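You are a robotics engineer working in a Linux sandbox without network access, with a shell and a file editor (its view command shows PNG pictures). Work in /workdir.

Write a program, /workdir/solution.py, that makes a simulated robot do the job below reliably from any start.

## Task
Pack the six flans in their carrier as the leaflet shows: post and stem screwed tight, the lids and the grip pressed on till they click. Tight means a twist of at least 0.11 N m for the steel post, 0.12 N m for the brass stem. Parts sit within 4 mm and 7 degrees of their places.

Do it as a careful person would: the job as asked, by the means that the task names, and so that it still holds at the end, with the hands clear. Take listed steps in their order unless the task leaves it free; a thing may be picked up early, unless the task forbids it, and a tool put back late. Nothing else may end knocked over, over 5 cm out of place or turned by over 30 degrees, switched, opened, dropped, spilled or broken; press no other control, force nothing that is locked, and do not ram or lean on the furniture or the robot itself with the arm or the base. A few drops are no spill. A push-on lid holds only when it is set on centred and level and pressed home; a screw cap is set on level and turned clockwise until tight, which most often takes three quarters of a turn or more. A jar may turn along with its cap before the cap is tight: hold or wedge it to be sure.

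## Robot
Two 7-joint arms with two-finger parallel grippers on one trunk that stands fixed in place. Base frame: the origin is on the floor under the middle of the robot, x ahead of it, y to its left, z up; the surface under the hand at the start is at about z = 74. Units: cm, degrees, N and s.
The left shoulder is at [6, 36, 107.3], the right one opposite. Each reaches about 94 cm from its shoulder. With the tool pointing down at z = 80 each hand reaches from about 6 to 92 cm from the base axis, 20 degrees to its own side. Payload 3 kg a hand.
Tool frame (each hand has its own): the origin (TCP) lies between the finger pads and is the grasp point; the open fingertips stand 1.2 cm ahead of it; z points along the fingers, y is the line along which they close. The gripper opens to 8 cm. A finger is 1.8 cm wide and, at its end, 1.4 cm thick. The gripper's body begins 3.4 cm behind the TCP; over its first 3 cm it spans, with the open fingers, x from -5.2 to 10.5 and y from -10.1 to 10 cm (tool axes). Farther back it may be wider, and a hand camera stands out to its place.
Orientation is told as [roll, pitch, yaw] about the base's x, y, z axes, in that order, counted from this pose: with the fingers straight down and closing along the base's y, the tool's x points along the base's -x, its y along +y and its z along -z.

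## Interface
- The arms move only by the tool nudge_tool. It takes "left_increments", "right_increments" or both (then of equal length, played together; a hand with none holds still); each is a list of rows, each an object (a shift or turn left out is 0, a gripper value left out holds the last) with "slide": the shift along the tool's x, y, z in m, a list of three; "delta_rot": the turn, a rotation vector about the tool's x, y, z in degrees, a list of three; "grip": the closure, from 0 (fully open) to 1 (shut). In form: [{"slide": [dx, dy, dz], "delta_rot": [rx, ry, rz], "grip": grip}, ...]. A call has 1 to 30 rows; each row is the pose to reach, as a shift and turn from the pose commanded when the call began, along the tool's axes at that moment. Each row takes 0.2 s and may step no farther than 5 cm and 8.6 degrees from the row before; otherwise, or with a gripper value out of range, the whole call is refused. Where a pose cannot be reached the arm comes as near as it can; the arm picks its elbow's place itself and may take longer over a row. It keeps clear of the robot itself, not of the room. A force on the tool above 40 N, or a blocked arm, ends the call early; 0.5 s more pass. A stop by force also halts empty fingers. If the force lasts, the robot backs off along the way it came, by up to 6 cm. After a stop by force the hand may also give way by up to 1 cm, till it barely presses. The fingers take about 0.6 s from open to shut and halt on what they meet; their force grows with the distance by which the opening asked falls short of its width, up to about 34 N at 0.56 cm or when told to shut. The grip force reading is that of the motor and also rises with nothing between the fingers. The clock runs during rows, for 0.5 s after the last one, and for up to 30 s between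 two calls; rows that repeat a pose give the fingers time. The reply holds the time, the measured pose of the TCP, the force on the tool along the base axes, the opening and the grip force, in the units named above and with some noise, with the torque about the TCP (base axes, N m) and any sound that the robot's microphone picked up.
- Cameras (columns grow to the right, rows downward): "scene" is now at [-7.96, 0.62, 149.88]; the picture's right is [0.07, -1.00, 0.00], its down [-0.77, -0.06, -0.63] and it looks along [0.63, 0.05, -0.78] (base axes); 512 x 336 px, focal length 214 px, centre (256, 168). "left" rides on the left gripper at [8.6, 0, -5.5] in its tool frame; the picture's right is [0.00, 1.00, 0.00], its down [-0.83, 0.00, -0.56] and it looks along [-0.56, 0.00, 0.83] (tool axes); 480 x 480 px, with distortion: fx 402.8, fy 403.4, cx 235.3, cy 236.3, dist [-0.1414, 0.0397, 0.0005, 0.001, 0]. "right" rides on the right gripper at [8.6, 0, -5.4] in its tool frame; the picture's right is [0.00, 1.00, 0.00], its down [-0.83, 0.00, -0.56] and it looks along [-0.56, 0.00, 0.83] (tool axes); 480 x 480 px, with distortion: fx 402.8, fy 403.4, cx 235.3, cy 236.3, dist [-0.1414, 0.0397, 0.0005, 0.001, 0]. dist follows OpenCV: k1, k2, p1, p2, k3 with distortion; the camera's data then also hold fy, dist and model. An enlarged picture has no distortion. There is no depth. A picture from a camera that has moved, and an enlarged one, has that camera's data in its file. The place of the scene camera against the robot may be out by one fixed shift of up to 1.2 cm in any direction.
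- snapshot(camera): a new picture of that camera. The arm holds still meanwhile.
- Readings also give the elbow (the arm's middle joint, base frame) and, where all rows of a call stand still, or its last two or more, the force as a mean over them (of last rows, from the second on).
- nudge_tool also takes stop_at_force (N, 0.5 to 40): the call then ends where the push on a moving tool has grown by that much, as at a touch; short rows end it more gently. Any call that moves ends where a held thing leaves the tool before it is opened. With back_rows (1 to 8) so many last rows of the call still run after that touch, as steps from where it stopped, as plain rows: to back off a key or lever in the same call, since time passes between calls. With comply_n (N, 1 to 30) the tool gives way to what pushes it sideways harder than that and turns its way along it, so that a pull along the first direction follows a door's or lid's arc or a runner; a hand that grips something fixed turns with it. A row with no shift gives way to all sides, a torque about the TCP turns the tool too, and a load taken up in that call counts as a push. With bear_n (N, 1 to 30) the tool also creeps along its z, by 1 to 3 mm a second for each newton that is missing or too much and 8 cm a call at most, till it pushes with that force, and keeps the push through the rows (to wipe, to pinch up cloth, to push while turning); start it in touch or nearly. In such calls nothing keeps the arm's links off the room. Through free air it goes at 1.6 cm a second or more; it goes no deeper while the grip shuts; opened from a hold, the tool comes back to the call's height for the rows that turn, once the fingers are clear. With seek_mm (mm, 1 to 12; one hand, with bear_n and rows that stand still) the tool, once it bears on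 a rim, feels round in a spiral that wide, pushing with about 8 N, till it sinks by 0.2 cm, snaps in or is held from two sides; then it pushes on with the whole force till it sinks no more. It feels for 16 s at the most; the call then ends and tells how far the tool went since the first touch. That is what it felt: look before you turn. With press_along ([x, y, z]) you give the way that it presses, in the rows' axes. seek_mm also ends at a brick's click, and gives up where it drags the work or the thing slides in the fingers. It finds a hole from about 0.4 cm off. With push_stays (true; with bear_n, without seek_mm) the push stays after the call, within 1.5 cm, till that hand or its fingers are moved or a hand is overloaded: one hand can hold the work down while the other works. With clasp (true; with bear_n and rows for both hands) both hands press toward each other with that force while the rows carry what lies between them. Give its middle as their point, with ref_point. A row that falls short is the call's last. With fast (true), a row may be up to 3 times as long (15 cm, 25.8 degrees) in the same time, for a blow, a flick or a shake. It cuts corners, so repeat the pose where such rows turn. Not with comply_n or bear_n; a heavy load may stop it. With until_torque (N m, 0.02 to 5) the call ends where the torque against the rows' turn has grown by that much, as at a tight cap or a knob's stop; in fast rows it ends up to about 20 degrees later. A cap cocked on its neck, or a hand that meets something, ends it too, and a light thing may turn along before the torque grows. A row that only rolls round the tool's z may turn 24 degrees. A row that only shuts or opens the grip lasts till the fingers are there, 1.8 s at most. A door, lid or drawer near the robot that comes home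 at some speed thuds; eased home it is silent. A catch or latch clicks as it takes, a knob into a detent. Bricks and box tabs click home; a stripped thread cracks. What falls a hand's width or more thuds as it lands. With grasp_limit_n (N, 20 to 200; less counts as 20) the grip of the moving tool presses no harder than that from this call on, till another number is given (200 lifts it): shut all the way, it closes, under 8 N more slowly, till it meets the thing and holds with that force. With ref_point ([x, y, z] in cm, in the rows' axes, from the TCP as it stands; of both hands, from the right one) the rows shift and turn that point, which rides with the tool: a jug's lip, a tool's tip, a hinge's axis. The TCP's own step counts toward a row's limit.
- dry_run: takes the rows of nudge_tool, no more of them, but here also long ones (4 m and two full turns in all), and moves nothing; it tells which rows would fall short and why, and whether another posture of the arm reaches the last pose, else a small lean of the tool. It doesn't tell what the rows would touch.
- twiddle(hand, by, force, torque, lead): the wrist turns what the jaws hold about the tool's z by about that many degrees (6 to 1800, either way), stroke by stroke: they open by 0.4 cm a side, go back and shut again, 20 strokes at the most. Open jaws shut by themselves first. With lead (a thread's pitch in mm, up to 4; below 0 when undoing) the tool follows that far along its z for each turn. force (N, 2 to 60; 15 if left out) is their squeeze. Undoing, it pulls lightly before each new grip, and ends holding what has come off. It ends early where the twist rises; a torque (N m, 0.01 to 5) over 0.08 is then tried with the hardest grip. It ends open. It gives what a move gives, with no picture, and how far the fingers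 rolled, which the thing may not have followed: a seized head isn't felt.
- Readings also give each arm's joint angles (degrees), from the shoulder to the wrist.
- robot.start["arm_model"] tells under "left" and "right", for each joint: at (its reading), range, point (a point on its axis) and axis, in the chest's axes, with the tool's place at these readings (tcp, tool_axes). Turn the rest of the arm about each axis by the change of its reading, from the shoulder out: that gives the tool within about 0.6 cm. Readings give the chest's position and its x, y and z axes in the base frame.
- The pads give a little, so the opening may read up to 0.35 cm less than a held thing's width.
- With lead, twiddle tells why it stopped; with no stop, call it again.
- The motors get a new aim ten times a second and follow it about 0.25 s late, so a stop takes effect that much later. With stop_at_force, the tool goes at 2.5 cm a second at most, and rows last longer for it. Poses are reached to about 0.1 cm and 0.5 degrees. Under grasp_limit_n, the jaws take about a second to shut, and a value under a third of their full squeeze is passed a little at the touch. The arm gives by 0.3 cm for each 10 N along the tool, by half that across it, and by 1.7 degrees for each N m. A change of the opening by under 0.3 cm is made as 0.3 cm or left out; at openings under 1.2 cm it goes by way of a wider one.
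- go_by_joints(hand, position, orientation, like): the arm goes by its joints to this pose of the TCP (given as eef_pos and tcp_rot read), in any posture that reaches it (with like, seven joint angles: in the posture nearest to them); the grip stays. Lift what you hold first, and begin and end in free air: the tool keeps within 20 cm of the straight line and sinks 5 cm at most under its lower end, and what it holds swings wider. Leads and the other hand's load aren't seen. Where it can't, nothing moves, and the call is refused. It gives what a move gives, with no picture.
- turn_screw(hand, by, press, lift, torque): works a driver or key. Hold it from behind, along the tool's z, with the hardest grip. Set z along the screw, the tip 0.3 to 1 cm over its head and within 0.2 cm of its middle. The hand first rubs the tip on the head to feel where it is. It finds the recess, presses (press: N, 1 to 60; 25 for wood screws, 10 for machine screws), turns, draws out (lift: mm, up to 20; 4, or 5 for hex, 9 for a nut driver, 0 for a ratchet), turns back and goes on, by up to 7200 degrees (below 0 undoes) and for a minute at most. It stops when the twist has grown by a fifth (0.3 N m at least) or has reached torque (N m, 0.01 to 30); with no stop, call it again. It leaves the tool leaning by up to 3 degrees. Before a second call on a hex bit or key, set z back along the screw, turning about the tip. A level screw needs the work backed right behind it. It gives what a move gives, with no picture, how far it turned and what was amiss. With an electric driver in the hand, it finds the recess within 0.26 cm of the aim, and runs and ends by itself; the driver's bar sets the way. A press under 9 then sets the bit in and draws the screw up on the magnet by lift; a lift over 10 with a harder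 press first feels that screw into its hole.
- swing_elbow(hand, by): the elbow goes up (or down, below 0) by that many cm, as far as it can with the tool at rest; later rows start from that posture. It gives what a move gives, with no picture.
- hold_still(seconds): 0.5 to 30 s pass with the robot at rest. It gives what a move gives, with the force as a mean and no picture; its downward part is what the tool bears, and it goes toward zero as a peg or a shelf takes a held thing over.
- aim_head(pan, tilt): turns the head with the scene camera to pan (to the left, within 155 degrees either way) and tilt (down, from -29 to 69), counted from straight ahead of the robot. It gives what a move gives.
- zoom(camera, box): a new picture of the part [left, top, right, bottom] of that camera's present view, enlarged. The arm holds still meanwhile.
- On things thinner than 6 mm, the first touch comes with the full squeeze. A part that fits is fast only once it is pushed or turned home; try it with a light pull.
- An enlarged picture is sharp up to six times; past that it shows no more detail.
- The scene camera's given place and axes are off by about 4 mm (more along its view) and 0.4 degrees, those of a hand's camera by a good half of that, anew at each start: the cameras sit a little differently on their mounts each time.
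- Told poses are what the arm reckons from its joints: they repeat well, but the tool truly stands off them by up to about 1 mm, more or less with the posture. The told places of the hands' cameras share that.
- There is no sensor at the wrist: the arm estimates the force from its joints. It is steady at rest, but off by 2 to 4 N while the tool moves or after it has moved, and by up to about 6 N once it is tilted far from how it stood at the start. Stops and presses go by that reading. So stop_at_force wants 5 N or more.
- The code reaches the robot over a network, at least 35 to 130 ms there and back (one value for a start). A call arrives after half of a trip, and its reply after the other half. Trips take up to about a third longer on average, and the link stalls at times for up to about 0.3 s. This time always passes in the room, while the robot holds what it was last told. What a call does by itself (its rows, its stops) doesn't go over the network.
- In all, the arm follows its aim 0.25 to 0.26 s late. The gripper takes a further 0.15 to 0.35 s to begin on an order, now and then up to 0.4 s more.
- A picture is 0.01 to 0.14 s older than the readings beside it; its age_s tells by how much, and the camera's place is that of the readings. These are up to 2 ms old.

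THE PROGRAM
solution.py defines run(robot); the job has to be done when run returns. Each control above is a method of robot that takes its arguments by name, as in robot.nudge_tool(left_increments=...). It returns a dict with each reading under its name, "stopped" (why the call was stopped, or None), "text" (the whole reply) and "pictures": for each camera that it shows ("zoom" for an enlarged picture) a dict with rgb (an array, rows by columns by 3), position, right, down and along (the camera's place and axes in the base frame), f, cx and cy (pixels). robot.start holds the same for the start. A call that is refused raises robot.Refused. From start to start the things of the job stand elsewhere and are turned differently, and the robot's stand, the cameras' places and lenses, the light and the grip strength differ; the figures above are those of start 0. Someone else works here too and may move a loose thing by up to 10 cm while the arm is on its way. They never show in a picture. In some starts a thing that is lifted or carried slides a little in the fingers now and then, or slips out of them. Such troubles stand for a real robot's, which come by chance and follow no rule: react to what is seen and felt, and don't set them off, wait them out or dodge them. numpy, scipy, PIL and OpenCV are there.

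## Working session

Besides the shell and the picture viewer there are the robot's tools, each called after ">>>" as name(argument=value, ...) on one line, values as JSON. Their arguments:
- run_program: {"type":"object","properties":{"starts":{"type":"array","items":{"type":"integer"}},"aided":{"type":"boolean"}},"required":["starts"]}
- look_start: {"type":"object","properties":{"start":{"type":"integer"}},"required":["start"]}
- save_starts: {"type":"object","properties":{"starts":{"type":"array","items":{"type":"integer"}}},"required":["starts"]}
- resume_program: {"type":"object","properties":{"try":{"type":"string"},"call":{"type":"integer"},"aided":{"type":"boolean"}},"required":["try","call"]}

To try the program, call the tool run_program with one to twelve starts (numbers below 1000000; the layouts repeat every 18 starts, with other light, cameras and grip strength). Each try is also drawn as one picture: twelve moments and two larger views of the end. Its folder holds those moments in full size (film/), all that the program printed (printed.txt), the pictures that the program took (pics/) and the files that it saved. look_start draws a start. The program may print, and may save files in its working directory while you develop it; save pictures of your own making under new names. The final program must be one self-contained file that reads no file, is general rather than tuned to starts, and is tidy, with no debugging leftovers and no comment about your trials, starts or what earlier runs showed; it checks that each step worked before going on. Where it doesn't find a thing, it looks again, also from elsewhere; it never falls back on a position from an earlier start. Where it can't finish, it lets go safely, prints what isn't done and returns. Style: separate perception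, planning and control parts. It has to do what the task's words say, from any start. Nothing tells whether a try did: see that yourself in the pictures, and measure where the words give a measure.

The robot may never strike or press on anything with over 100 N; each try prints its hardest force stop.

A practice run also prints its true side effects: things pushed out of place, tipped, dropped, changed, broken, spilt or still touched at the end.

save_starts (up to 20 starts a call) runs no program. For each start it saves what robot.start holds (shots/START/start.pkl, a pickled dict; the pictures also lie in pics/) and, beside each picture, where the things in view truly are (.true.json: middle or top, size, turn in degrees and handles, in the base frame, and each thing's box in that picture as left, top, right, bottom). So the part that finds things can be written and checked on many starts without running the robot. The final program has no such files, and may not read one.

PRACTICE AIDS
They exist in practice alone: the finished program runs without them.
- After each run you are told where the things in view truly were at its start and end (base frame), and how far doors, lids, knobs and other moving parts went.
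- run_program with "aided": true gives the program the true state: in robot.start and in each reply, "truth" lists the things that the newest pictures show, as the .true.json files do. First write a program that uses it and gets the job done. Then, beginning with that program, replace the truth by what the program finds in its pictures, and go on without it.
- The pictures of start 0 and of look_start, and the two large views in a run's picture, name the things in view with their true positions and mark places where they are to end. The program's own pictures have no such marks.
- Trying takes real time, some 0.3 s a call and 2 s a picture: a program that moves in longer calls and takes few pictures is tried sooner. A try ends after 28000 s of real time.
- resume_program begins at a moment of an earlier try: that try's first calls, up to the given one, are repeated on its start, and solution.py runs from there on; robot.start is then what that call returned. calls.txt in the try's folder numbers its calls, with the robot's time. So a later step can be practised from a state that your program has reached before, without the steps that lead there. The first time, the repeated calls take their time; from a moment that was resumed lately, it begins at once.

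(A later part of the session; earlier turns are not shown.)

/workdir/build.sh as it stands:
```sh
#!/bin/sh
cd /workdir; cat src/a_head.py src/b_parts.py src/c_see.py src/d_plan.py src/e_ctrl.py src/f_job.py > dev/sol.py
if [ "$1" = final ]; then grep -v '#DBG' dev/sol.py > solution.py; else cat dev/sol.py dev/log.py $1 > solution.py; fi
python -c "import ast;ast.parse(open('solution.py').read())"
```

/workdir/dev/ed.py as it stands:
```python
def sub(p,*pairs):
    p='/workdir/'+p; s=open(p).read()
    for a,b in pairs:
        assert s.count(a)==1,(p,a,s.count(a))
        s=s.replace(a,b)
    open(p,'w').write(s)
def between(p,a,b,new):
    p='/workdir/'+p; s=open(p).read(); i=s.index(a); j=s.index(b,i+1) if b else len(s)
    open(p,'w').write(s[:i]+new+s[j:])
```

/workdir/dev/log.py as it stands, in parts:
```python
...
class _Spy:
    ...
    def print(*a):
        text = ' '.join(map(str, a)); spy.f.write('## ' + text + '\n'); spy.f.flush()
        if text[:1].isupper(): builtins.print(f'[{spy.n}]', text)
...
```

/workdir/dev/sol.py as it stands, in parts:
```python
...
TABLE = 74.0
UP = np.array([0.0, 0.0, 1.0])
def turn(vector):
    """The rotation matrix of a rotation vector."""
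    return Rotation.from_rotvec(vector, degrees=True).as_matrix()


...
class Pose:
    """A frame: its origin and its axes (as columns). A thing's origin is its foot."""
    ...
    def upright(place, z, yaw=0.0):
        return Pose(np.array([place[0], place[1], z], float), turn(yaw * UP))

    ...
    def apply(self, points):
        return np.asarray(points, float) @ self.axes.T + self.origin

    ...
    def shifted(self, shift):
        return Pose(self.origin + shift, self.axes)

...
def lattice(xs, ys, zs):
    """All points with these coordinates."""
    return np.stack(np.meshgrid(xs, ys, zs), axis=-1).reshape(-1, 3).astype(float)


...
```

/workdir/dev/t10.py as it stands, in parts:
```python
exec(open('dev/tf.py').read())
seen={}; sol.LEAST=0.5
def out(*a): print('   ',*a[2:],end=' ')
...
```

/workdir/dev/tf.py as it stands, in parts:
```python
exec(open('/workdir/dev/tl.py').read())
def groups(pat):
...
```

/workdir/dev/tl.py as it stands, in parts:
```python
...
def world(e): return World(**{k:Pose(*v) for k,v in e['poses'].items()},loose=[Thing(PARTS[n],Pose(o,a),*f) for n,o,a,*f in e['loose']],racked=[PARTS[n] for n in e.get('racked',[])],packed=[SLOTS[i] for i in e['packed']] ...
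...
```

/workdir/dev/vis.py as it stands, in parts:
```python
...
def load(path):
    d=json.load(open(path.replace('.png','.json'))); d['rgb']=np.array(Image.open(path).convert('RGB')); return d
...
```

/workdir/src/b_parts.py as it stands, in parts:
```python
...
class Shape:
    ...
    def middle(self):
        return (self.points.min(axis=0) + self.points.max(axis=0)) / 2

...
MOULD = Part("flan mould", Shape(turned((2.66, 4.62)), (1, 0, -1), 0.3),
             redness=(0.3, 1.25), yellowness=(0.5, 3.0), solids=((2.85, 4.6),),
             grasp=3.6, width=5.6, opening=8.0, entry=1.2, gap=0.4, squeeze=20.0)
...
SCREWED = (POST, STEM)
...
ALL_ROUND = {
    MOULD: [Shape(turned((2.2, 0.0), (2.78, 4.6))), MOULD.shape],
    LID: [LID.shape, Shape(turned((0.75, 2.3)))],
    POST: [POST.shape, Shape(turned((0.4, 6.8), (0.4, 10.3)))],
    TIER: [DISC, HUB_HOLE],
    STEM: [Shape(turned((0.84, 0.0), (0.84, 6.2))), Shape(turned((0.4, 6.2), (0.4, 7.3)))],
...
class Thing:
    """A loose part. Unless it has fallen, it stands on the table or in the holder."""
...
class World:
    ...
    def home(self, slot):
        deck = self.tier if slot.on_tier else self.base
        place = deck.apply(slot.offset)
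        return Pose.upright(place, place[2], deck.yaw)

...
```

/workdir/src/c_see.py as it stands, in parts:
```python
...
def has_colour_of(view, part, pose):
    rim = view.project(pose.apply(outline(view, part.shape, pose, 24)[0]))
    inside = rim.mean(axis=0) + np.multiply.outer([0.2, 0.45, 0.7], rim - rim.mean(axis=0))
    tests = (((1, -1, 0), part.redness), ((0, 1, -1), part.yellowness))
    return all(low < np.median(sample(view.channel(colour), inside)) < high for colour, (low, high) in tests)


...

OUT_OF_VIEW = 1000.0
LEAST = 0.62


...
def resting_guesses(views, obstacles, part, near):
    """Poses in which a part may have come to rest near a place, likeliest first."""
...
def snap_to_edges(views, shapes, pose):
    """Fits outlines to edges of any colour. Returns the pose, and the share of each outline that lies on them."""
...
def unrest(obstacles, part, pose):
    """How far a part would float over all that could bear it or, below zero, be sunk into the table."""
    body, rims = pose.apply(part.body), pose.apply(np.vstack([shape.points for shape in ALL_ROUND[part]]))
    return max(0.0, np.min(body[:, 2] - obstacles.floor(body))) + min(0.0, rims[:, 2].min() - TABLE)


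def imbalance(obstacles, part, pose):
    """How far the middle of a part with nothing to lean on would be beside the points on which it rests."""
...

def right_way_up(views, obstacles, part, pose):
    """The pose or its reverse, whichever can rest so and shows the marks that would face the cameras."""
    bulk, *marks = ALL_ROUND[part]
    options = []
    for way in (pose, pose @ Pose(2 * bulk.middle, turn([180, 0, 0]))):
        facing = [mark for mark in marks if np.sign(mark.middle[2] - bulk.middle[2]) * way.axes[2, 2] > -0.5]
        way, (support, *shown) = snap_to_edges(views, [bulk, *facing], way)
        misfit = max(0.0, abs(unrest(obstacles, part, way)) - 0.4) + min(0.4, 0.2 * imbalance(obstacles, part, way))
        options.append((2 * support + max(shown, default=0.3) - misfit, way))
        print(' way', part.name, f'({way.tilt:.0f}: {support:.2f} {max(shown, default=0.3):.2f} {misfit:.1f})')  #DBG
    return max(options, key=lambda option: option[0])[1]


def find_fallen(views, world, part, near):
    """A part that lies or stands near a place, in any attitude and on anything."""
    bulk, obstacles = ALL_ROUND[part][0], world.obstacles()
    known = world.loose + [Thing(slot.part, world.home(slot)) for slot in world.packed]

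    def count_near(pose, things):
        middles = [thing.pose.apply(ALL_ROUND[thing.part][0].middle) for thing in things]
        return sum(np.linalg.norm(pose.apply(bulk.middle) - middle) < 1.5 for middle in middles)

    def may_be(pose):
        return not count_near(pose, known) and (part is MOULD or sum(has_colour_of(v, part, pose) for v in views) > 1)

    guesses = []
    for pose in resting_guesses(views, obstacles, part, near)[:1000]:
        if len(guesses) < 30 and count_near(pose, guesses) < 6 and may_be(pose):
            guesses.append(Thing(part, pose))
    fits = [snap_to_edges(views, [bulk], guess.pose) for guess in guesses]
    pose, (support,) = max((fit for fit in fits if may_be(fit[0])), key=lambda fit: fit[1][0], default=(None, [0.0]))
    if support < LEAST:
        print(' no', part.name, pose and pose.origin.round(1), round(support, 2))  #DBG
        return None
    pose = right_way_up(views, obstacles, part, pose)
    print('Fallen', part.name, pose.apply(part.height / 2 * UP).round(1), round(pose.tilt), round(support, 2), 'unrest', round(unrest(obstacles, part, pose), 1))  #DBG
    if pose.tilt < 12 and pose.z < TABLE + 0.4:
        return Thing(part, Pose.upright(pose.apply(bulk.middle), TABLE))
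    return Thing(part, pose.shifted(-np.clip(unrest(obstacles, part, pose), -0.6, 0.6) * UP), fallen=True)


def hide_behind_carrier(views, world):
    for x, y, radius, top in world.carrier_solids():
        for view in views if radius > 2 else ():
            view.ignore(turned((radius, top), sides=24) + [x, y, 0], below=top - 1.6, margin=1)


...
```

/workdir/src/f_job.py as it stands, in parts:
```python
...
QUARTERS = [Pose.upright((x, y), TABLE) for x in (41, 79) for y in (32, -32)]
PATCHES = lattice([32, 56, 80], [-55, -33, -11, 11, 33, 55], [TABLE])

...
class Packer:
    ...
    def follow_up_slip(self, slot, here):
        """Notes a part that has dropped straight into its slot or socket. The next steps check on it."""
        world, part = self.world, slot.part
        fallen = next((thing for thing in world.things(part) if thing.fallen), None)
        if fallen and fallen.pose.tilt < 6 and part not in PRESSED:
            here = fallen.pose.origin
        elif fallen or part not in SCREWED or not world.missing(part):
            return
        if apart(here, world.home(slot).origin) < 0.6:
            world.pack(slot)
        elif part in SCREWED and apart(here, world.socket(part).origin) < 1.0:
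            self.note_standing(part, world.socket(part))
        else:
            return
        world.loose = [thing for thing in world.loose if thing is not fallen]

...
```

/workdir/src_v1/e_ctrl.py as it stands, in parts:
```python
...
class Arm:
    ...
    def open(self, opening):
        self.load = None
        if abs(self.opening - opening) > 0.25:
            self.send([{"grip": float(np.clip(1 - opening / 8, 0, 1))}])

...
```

```bash
cd /workdir && tail -25 src/b_parts.py && cat > /tmp/e1.py <<'EOF'
import sys; sys.path.insert(0,'/workdir/dev')
from ed import *
sub('src/c_see.py',
("OUT_OF_VIEW = 1000.0\nLEAST = 0.62\n","OUT_OF_VIEW = 1000.0\n"))
between('src/c_see.py','def right_way_up','def hide_behind_carrier','''def right_way_up(views, obstacles, part, pose):
    """The pose or its reverse, whichever can rest so and shows the marks that face upward; and how well it does."""
    bulk, *marks = ALL_ROUND[part]
    options = []
    for way in (pose, pose @ Pose(2 * bulk.middle, turn([180, 0, 0]))):
        facing = [mark for mark in marks if np.sign(mark.middle[2] - bulk.middle[2]) * way.axes[2, 2] > -0.5]
        way, (support, *shown) = snap_to_edges(views, [bulk, *facing], way)
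        marked = max(shown, default=0.3)
        misfit = max(0.0, abs(unrest(obstacles, part, way)) - 0.4) + min(0.4, 0.2 * imbalance(obstacles, part, way))
        options.append((2 * support + marked - misfit, way, marked))
        print(' way', part.name, f'({way.tilt:.0f}: {support:.2f} {marked:.2f} {misfit:.1f})')  #DBG
    return max(options, key=lambda option: option[0])[1:]


def at_rest(obstacles, part, pose):
    """The thing that shows in this pose: standing on the table, or fallen."""
    if pose.tilt < 12 and pose.z < TABLE + 0.4:
        return Thing(part, Pose.upright(pose.apply(ALL_ROUND[part][0].middle), TABLE))
    return Thing(part, pose.shifted(-np.clip(unrest(obstacles, part, pose), -0.6, 0.6) * UP), fallen=True)


def find_fallen(views, world, part, near):
    """A part that lies or stands near a place, in any attitude and on anything.

    Any two straight edges look like a rod, so the post and the stem must also show their thin ends.
    """
    bulk, obstacles = ALL_ROUND[part][0], world.obstacles()
    known = world.loose + [Thing(slot.part, world.home(slot)) for slot in world.packed]
    least_support, least_marked = (0.52, 0.45) if part in SCREWED else (0.62, 0.0)

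    def count_near(pose, things):
        middles = [thing.pose.apply(ALL_ROUND[thing.part][0].middle) for thing in things]
        return sum(np.linalg.norm(pose.apply(bulk.middle) - middle) < 1.5 for middle in middles)

    def may_be(pose):
        return not count_near(pose, known) and (part is MOULD or sum(has_colour_of(v, part, pose) for v in views) > 1)

    guesses, tried = [], []
    for pose in resting_guesses(views, obstacles, part, near)[:1000]:
        if len(guesses) < 30 and count_near(pose, guesses) < 6 and may_be(pose):
            guesses.append(Thing(part, pose))
    fits = [snap_to_edges(views, [bulk], guess.pose) for guess in guesses]
    for pose, (support,) in sorted(fits, key=lambda fit: -fit[1][0]):
        if support >= least_support and count_near(pose, tried) < 2 and may_be(pose):
            tried.append(Thing(part, pose))
            pose, marked = right_way_up(views, obstacles, part, pose)
            if marked >= least_marked:
                print('Fallen', part.name, pose.apply(part.height / 2 * UP).round(1), round(pose.tilt), round(support, 2), 'unrest', round(unrest(obstacles, part, pose), 1))  #DBG
                return at_rest(obstacles, part, pose)
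    print(' no', part.name, round(max([fit[1][0] for fit in fits], default=0), 2))  #DBG
    return None


''')
sub('src/f_job.py',("fallen.pose.tilt < 6 and part","fallen.pose.tilt < 10 and part"))
EOF
python /tmp/e1.py && ./build.sh && (timeout 560 python dev/t10.py '019*' post stem 2>&1 | cut -c1-230)
```

```text
    def room(self, place):
        """How far a place on the table is from the nearest thing."""
        return float(self.gaps(np.array([[place[0], place[1], TABLE]]))[:-1].min())

    def clearance(self, points):
        return float(self.gaps(points).min())


class Mishap(Exception):
    """A step went otherwise than planned."""


class Slip(Mishap):
    """The load left the fingers."""


class Shortfall(Mishap):
    """The arm doesn't reach a pose from its present posture."""


class DeadEnd(Exception):
    """The job can't be finished."""


25 235 post    (0: 0.67 0.71 0.0)     (180: 0.72 0.30 3.0)     [69.6 -7.6 79.2] 0 0.72 unrest 0.0 OK 11
33 228 post    (62: 0.62 0.16 0.7)     (110: 0.77 0.55 0.4)     [74.8  9.1 76.3] 110 0.82 unrest 0.2 OK 12
33 248 post    (113: 0.81 0.55 0.4)     (60: 0.65 0.16 0.4)     [74.8  9.1 76.2] 113 0.86 unrest -0.2 OK 12
33 298 post    (105: 0.55 0.12 0.8)     (92: 0.71 0.62 0.1)     [48.8 36.2 75.5] 92 0.77 unrest 0.5 OK 13
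33 316 post    (0: 0.73 0.76 0.0)     (180: 0.75 0.30 3.1)     [44.8 44.1 79.1] 0 0.75 unrest -0.1 OK 14
33 591 stem    (108: 0.53 0.29 1.2)     (91: 0.78 0.52 0.0)     [62.2 -3.3 75. ] 91 0.79 unrest 0.0 OK 11
33 609 stem    (94: 0.80 0.65 0.0)     (90: 0.78 0.20 0.0)     [62.1 -3.3 75.1] 94 0.8 unrest 0.0 OK 11
33 618 stem    (105: 0.55 0.40 0.4)     (75: 0.49 0.26 0.4)     (95: 0.47 0.44 0.4)     (86: 0.52 0.31 0.0)     0.54 BAD [] 12
33 627 stem    0.31 BAD [] 10
33 636 stem    0 BAD [] 10
33 645 stem    0 BAD [] 10
33 654 stem    0.32 BAD [] 12
33 663 stem    0 BAD [] 10
33 672 stem    0 BAD [] 10
33 684 stem    0 BAD [] 11
33 694 stem    (89: 0.86 0.58 0.0)     (100: 0.70 0.40 0.8)     [62.2 -3.3 74.8] 89 0.88 unrest -0.1 OK 15
33 714 stem    (1: 0.79 0.72 0.0)     (180: 0.85 0.30 0.6)     [ 47.9 -11.   77.6] 1 0.86 unrest -0.1 OK 13
35 307 post    (89: 0.67 0.52 0.0)     (88: 0.60 0.20 0.2)     [ 52.  -23.8  74.7] 89 0.67 unrest -0.2 OK 12
35 337 post    (0: 0.70 0.76 0.0)     (179: 0.72 0.30 3.2)     [ 47.5 -35.8  79. ] 0 0.72 unrest -0.2 OK 11
36 175 post    (1: 0.57 0.68 0.0)     (178: 0.59 0.30 1.8)     [59.1  0.8 80.3] 1 0.57 unrest 0.0 OK 11
36 193 post    (1: 0.51 0.61 0.0)     (177: 0.55 0.30 1.7)     [59.1  1.  80.4] 1 0.53 unrest 0.1 OK 14
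36 202 post    (92: 0.49 0.30 0.0)     (83: 0.50 0.36 0.4)     (96: 0.55 0.24 0.4)     (83: 0.50 0.37 0.4)     (65: 0.58 0.24 0.5)     (118: 0.39 0.38 1.8)     (86: 0.51 0.17 0.6)     (88: 0.43 0.48 0.1)     [18.4 23.8 74.5] 88 0.
36 211 post    0.51 BAD [] 11
36 220 post    0.36 BAD [] 13
36 229 post    (89: 0.74 0.16 0.0)     (90: 0.76 0.22 0.0)     (91: 0.76 0.25 0.0)     (90: 0.76 0.22 0.0)     (105: 0.60 0.47 1.5)     (90: 0.74 0.35 0.0)     (97: 0.69 0.43 0.4)     (92: 0.72 0.42 0.0)     (96: 0.71 0.44 0.4)   
```

```bash
cd /workdir && ls shots | head -30; ls shots/1 shots/1/pics; python - <<'EOF'
import json,glob,pickle,numpy as np,cv2
ims=[]
for s in sorted(glob.glob('shots/*'),key=lambda s:int(s.split('/')[1]))[:20]:
    st=pickle.load(open(s+'/start.pkl','rb')); p=st['pictures']['scene']
    im=np.array(p['rgb'],np.uint8).copy()
    A=np.array([p['right'],p['down'],p['along']]).T
    for x,c in ((18,(255,0,0)),(22,(0,255,0))):
        P=np.array([[x,y,74] for y in range(-60,61,5)],float)
        L=(P-p['position'])@A; uv=L[:,:2]/L[:,2:]*p['f']+[p['cx'],p['cy']]
        for u,v in uv: cv2.circle(im,(int(u),int(v)),1,c,-1)
    ims.append(im[190:300,100:420])
cv2.imwrite('/tmp/e.png',np.vstack([np.hstack(ims[i:i+4]) for i in range(0,20,4)])[...,::-1])
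EOF
```

```text
0
1
10
11
12
13
14
15
16
17
2
3
4
5
6
7
8
9
shots/1:
pics
start.pkl

shots/1/pics:
000_left.json
000_left.png
000_left.true.json
000_right.json
000_right.png
000_right.true.json
000_scene.json
000_scene.png
000_scene.true.jsonTraceback (most recent call last):
  File "<stdin>", line 12, in <module>
    return _nx.concatenate(arrs, 0, dtype=dtype, casting=casting)
           ~~~~~~~~~~~~~~~^^^^^^^^^^^^^^^^^^^^^^^^^^^^^^^^^^^^^^^
ValueError: all the input array dimensions except for the concatenation axis must match exactly, but along dimension 1, the array at index 0 has size 1280 and the array at index 4 has size 640
```

View /tmp/e.png

```text
The path /tmp/e.png does not exist. Please provide a valid path.
```

```bash
cd /workdir && python - <<'EOF'
import json,glob,pickle,numpy as np,cv2
ims=[]
for s in sorted(glob.glob('shots/*'),key=lambda s:int(s.split('/')[1]))[:18]:
    st=pickle.load(open(s+'/start.pkl','rb')); p=st['pictures']['scene']
    im=np.array(p['rgb'],np.uint8).copy()
    A=np.array([p['right'],p['down'],p['along']]).T
    for x,c in ((18,(255,0,0)),(22,(0,255,0))):
        P=np.array([[x,y,74] for y in range(-60,61,5)],float)
        L=(P-p['position'])@A; uv=L[:,:2]/L[:,2:]*p['f']+[p['cx'],p['cy']]
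        for u,v in uv: cv2.circle(im,(int(u),int(v)),1,c,-1)
    ims.append(im[190:300,100:420])
cv2.imwrite('/tmp/e.png',np.vstack([np.hstack(ims[i:i+3]) for i in range(0,18,3)])[...,::-1])
EOF
```

```text
(no output)
```

View /tmp/e.png

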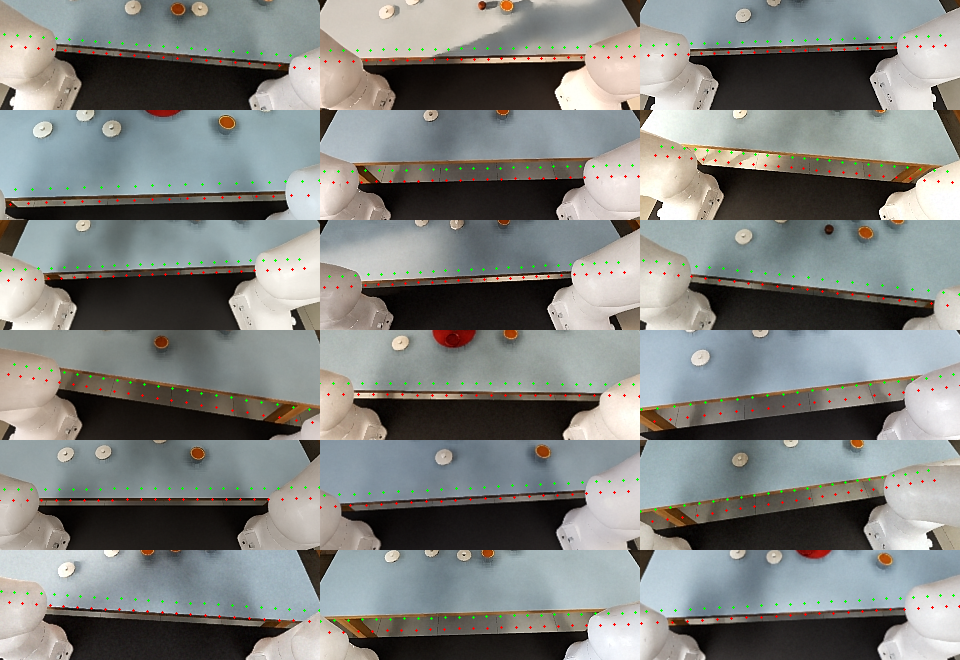

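```bash
cd /workdir && cat > /tmp/e1.py <<'EOF'
import sys; sys.path.insert(0,'/workdir/dev')
from ed import *
sub('src/c_see.py',
('''def at_rest(''','''def runs_on(views, part, pose):
    """Whether the edges along a rod go on past one of its ends, as those of the table would."""
    beyond = [pose @ Pose(way * part.height * UP) for way in (-1, 1)]
    print(' on', part.name, [round(snap_to_edges(views, ALL_ROUND[part][:1], ghost)[1][0], 2) for ghost in beyond])  #DBG
    return any(snap_to_edges(views, ALL_ROUND[part][:1], ghost)[1][0] > 0.42 for ghost in beyond)


def at_rest('''),
("    Any two straight edges look like a rod, so the post and the stem must also show their thin ends.\n",
 "    Any two straight edges look like a rod, so the post and the stem must also show their ends.\n"),
("    least_support, least_marked = (0.52, 0.45) if part in SCREWED else (0.62, 0.0)\n","    rod = part in SCREWED\n"),
("support >= least_support and","support > (0.52 if rod else 0.62) and"),
("if marked >= least_marked:","if not rod or marked > 0.45 and not runs_on(views, part, pose):"))
EOF
python /tmp/e1.py && ./build.sh && sed -i 's/; sol.LEAST=0.5//' dev/t10.py && ( (timeout 570 python dev/t10.py '019*' post stem 2>&1 | sed 's/np.float64//g; s/  */ /g' | awk '{n=length($0); print substr($0,1,12), substr($0,n>130?n-110:13)}' > /tmp/a.txt) & (timeout 570 python dev/t10.py '01[5-8]*' post stem 2>&1 | sed 's/np.float64//g; s/  */ /g' | awk '{n=length($0); print substr($0,1,12), substr($0,n>130?n-110:13)}' > /tmp/b.txt) ; wait; cat /tmp/a.txt /tmp/b.txt)
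```

```text
25 235 post  (0: 0.67 0.71 0.0) (180: 0.72 0.30 3.0) [(0.2), (0.14)] [69.6 -7.6 79.2] 0 0.72 unrest 0.0 OK 12
33 228 post  (62: 0.62 0.16 0.7) (110: 0.77 0.55 0.4) [(0.27), (0.16)] [74.8 9.1 76.3] 110 0.82 unrest 0.2 OK 13
33 248 post  (113: 0.81 0.55 0.4) (60: 0.65 0.16 0.4) [(0.25), (0.11)] [74.8 9.1 76.2] 113 0.86 unrest -0.2 OK 12
33 298 post  (105: 0.55 0.12 0.8) (92: 0.71 0.62 0.1) [(0.03), (0.41)] [48.8 36.2 75.5] 92 0.77 unrest 0.5 OK 11
33 316 post  (0: 0.73 0.76 0.0) (180: 0.75 0.30 3.1) [(0.22), (0.22)] [44.8 44.1 79.1] 0 0.75 unrest -0.1 OK 9
33 591 stem  (108: 0.53 0.29 1.2) (91: 0.78 0.52 0.0) [(0.23), (0.25)] [62.2 -3.3 75. ] 91 0.79 unrest 0.0 OK 9
33 609 stem  (94: 0.80 0.65 0.0) (90: 0.78 0.20 0.0) [(0.15), (0.09)] [62.1 -3.3 75.1] 94 0.8 unrest 0.0 OK 9
33 618 stem  (105: 0.55 0.40 0.4) (75: 0.49 0.26 0.4) (95: 0.47 0.44 0.4) (86: 0.52 0.31 0.0) 0.54 BAD [] 9
33 627 stem  0.31 BAD [] 8
33 636 stem  0 BAD [] 7
33 645 stem  0 BAD [] 7
33 654 stem  0.32 BAD [] 7
33 663 stem  0 BAD [] 6
33 672 stem  0 BAD [] 7
33 684 stem  0 BAD [] 7
33 694 stem  (89: 0.86 0.58 0.0) (100: 0.70 0.40 0.8) [(0.23), (0.23)] [62.2 -3.3 74.8] 89 0.88 unrest -0.1 OK 9
33 714 stem  (1: 0.79 0.72 0.0) (180: 0.85 0.30 0.6) [(0.28), (0.21)] [ 47.9 -11. 77.6] 1 0.86 unrest -0.1 OK 8
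35 307 post  (89: 0.67 0.52 0.0) (88: 0.60 0.20 0.2) [(0.31), (0.19)] [ 52. -23.8 74.7] 89 0.67 unrest -0.2 OK 8
35 337 post  (0: 0.70 0.76 0.0) (179: 0.72 0.30 3.2) [(0.28), (0.16)] [ 47.5 -35.8 79. ] 0 0.72 unrest -0.2 OK 7
36 175 post  (1: 0.57 0.68 0.0) (178: 0.59 0.30 1.8) [(0.07), (0.12)] [59.1 0.8 80.3] 1 0.57 unrest 0.0 OK 7
36 193 post  (1: 0.51 0.61 0.0) (177: 0.55 0.30 1.7) [(0.02), (0.12)] [59.1 1. 80.4] 1 0.53 unrest 0.1 OK 7
36 202 post   (84: 0.44 0.35 0.5) (92: 0.51 0.40 0.0) (97: 0.46 0.52 0.8) (90: 0.54 0.45 0.0) [(0.33), (0.44)] 0.65 BAD [] 9
36 211 post  0.51 BAD [] 7
36 220 post  0.36 BAD [] 7
36 229 post  7: 0.60 0.35 0.0) (85: 0.51 0.45 0.4) (85: 0.56 0.36 0.4) (85: 0.52 0.47 0.4) (92: 0.54 0.33 0.0) 0.76 BAD [] 8
21 124 post  (95: 0.44 0.10 0.0) (90: 0.73 0.62 0.0) [(0.22), (0.3)] [ 55.9 -11.1 76.4] 90 0.74 unrest 0.3 OK 13
21 147 stem  (92: 0.89 0.48 0.0) (91: 0.77 0.24 0.0) [(0.08), (0.12)] [ 66.7 -23.7 74.9] 92 0.93 unrest -0.0 OK 14
23 110 post  (103: 0.56 0.18 0.0) (91: 0.76 0.68 0.0) [(0.29), (0.34)] [63.5 5. 76.3] 91 0.77 unrest 0.1 OK 14
26 126 post  (91: 0.58 0.43 0.0) (93: 0.75 0.61 0.0) [(0.4), (0.17)] [61.6 13.6 75.2] 93 0.81 unrest 0.1 OK 10
28 56 post ( 91: 0.77 0.63 0.0) (90: 0.76 0.08 0.0) [(0.21), (0.2)] [58.2 -3.4 75.1] 91 0.79 unrest 0.1 OK 9
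28 78 stem ( 70: 0.82 0.58 0.4) (113: 0.64 0.39 0.4) [(0.06), (0.23)] [40.2 0.6 76.1] 70 0.83 unrest 0.0 OK 10
23 170 post  0.41 BAD [([78.6, -7.5, 79.6], 0)] 8
23 203 post  (91: 0.71 0.26 0.0) (97: 0.56 0.62 0.0) [(0.33), (0.22)] [72. -8.2 75.5] 97 0.74 unrest 0.4 OK 8
23 223 post  (89: 0.78 0.60 0.0) (98: 0.79 0.20 0.0) [(0.15), (0.33)] [72.2 -8.4 75.4] 89 0.79 unrest 0.3 OK 9
23 244 post  (100: 0.76 0.29 0.0) (89: 0.75 0.66 0.0) [(0.23), (0.29)] [72.1 -8.3 74.9] 89 0.77 unrest -0.1 OK 9
23 265 post  (89: 0.77 0.61 0.0) (97: 0.77 0.21 0.0) [(0.25), (0.33)] [72.2 -8.5 75.4] 89 0.76 unrest 0.3 OK 9
Traceback (m ost recent call last):
 File "/work dir/dev/t10.py", line 5, in <module>
 for run,G i n groups(sys.argv[1]):
 ~~~~~~^^^^^ ^^^^^^^^
 File "<stri ng>", line 4, in groups
 File "<stri ng>", line 7, in log
FileNotFound Error: [Errno 2] No such file or directory: '/workdir/runs/017_start21/log.pkl'
```

```bash
cd /workdir && cat > /tmp/e1.py <<'EOF'
import sys; sys.path.insert(0,'/workdir/dev')
from ed import *
between('src/c_see.py','def runs_on','def at_rest','')
sub('src/c_see.py',
("must also show their ends.","must also show their thin ends."),
("count_near(pose, tried) < 2 and may_be(pose):","len(tried) < 3 and not count_near(pose, tried) and may_be(pose):"),
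("if not rod or marked > 0.45 and not runs_on(views, part, pose):","if not rod or marked > 0.45:"))
sub('src/f_job.py',("lattice([32, 56, 80], [-55, -33, -11, 11, 33, 55], [TABLE])","lattice([42, 61, 80], [-50, -30, -10, 10, 30, 50], [TABLE])"))
EOF
python /tmp/e1.py && ./build.sh && cat dev/t5.py && (timeout 570 python dev/t5.py 2>&1 | tail -40 | cut -c1-200)
```

```text
exec(open('dev/tl.py').read())
sol.print=lambda *a:None
def worlds():
    seen=set()
    for f in sorted(glob.glob('runs/01[3-9]_*/log.pkl')+glob.glob('runs/0[2-9]*/log.pkl'))[::-1]:
        run=f.split('/')[1]; k=int(run.split('start')[1])%18
        if k in seen: continue
        E=[e for e in log(run) if len(e['loose'])==16]
        if not E: continue
        seen.add(k); w=world(E[0]); w.racked=list(SCREWED); yield run,w
if __name__=='__main__':
  for run,w in worlds():
    side="right"; t=time.time(); s=run[4:]
    while w.open_slots():
        slot=choose_slot(w,side)
        if slot is TIER_SLOT or not w.packed:
            built = SLOTS[:-1] if w.packed else SLOTS[:SLOTS.index(TIER_SLOT)]
            if will_be_shut_in(w,w.things(GRIP)[0],built):
                th,side,g=choose_grasp(w,w.things(GRIP),None,side); w.take(th)
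                p=free_spot(w,side,g,Load(GRIP,3.5,g.inverse()@th.pose,th.pose)); w.loose.append(Thing(GRIP,p)); s+=f' [grip{len(w.packed)} {apart(p.origin,th.pose.origin):.0f}]'
        th,side,g=choose_grasp(w,w.things(slot.part),w.home(slot),side)
        if not g: s+=' !!'+th.part.name; w.take(th); w.pack(slot); continue
        b=sweep(side,hand_points(th.part.opening),[g]); gaps=w.obstacles(without=th).gaps(b[:,:3],b[:,3])
        w.take(th); load=Load(th.part,th.part.width,g.inverse()@th.pose,th.pose)
        c,yaw=best_placing(w.obstacles(),side,g,load,w.home(slot)); goal=placing_pose(side,load,w.home(slot),yaw)
        cl=w.obstacles().clearance(goal.apply(hand_points(load.width+RELEASE)))
        if g.tilt>1 or gaps[:-1].min()<1.5 or strain(side,goal) or cl<0.5: s+=f" {th.part.name.split()[-1][:2]}{side[0].upper()}:{g.pitch:.0f}°,{gaps[:-1].min():.1f}/{cl:.1f}{' STRAIN' if strain(side,goal) else ''}"
        w.pack(slot)
    print(s,round(time.time()-t,1))
start36 grR:-19°,1.7/1.6 2.5
start35 moR:4°,5.6/2.5 grR:-4°,2.6/1.5 1.9
start33 [grip7 28] liL:-8°,1.6/1.0 liL:-13°,5.7/1.1 2.3
start30 liL:-4°,19.4/1.0 2.0
start29 [grip7 32] moR:-13°,2.2/2.4 2.0
start25 2.2
start34 [grip7 30] moR:-19°,5.5/2.5 liL:-19°,4.4/1.1 3.0
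start28 liL:-4°,7.2/1.0 liL:-13°,2.7/1.1 2.2
start27 [grip0 38] moR:-19°,8.3/2.5 2.9
start24 liL:-4°,9.8/1.0 [grip7 27] 2.3
start23 moR:-8°,4.1/2.5 moR:-4°,6.6/2.9 grR:-19°,1.3/1.6 2.0
start21 moR:-19°,1.9/2.5 2.6
start26 moR:8°,2.8/1.4 liR:-4°,3.0/1.0 moR:-8°,5.8/3.0 liL:-4°,20.3/1.0 1.9
start40 [grip7 36] 2.9
start38 moR:-19°,1.8/2.3 liL:4°,19.3/1.0 grR:-13°,2.1/1.5 5.0
start37 1.4
```

```bash
cd /workdir && ./build.sh dev/inject.py && cp -r src src_v3b
```

```text
(no output)
```

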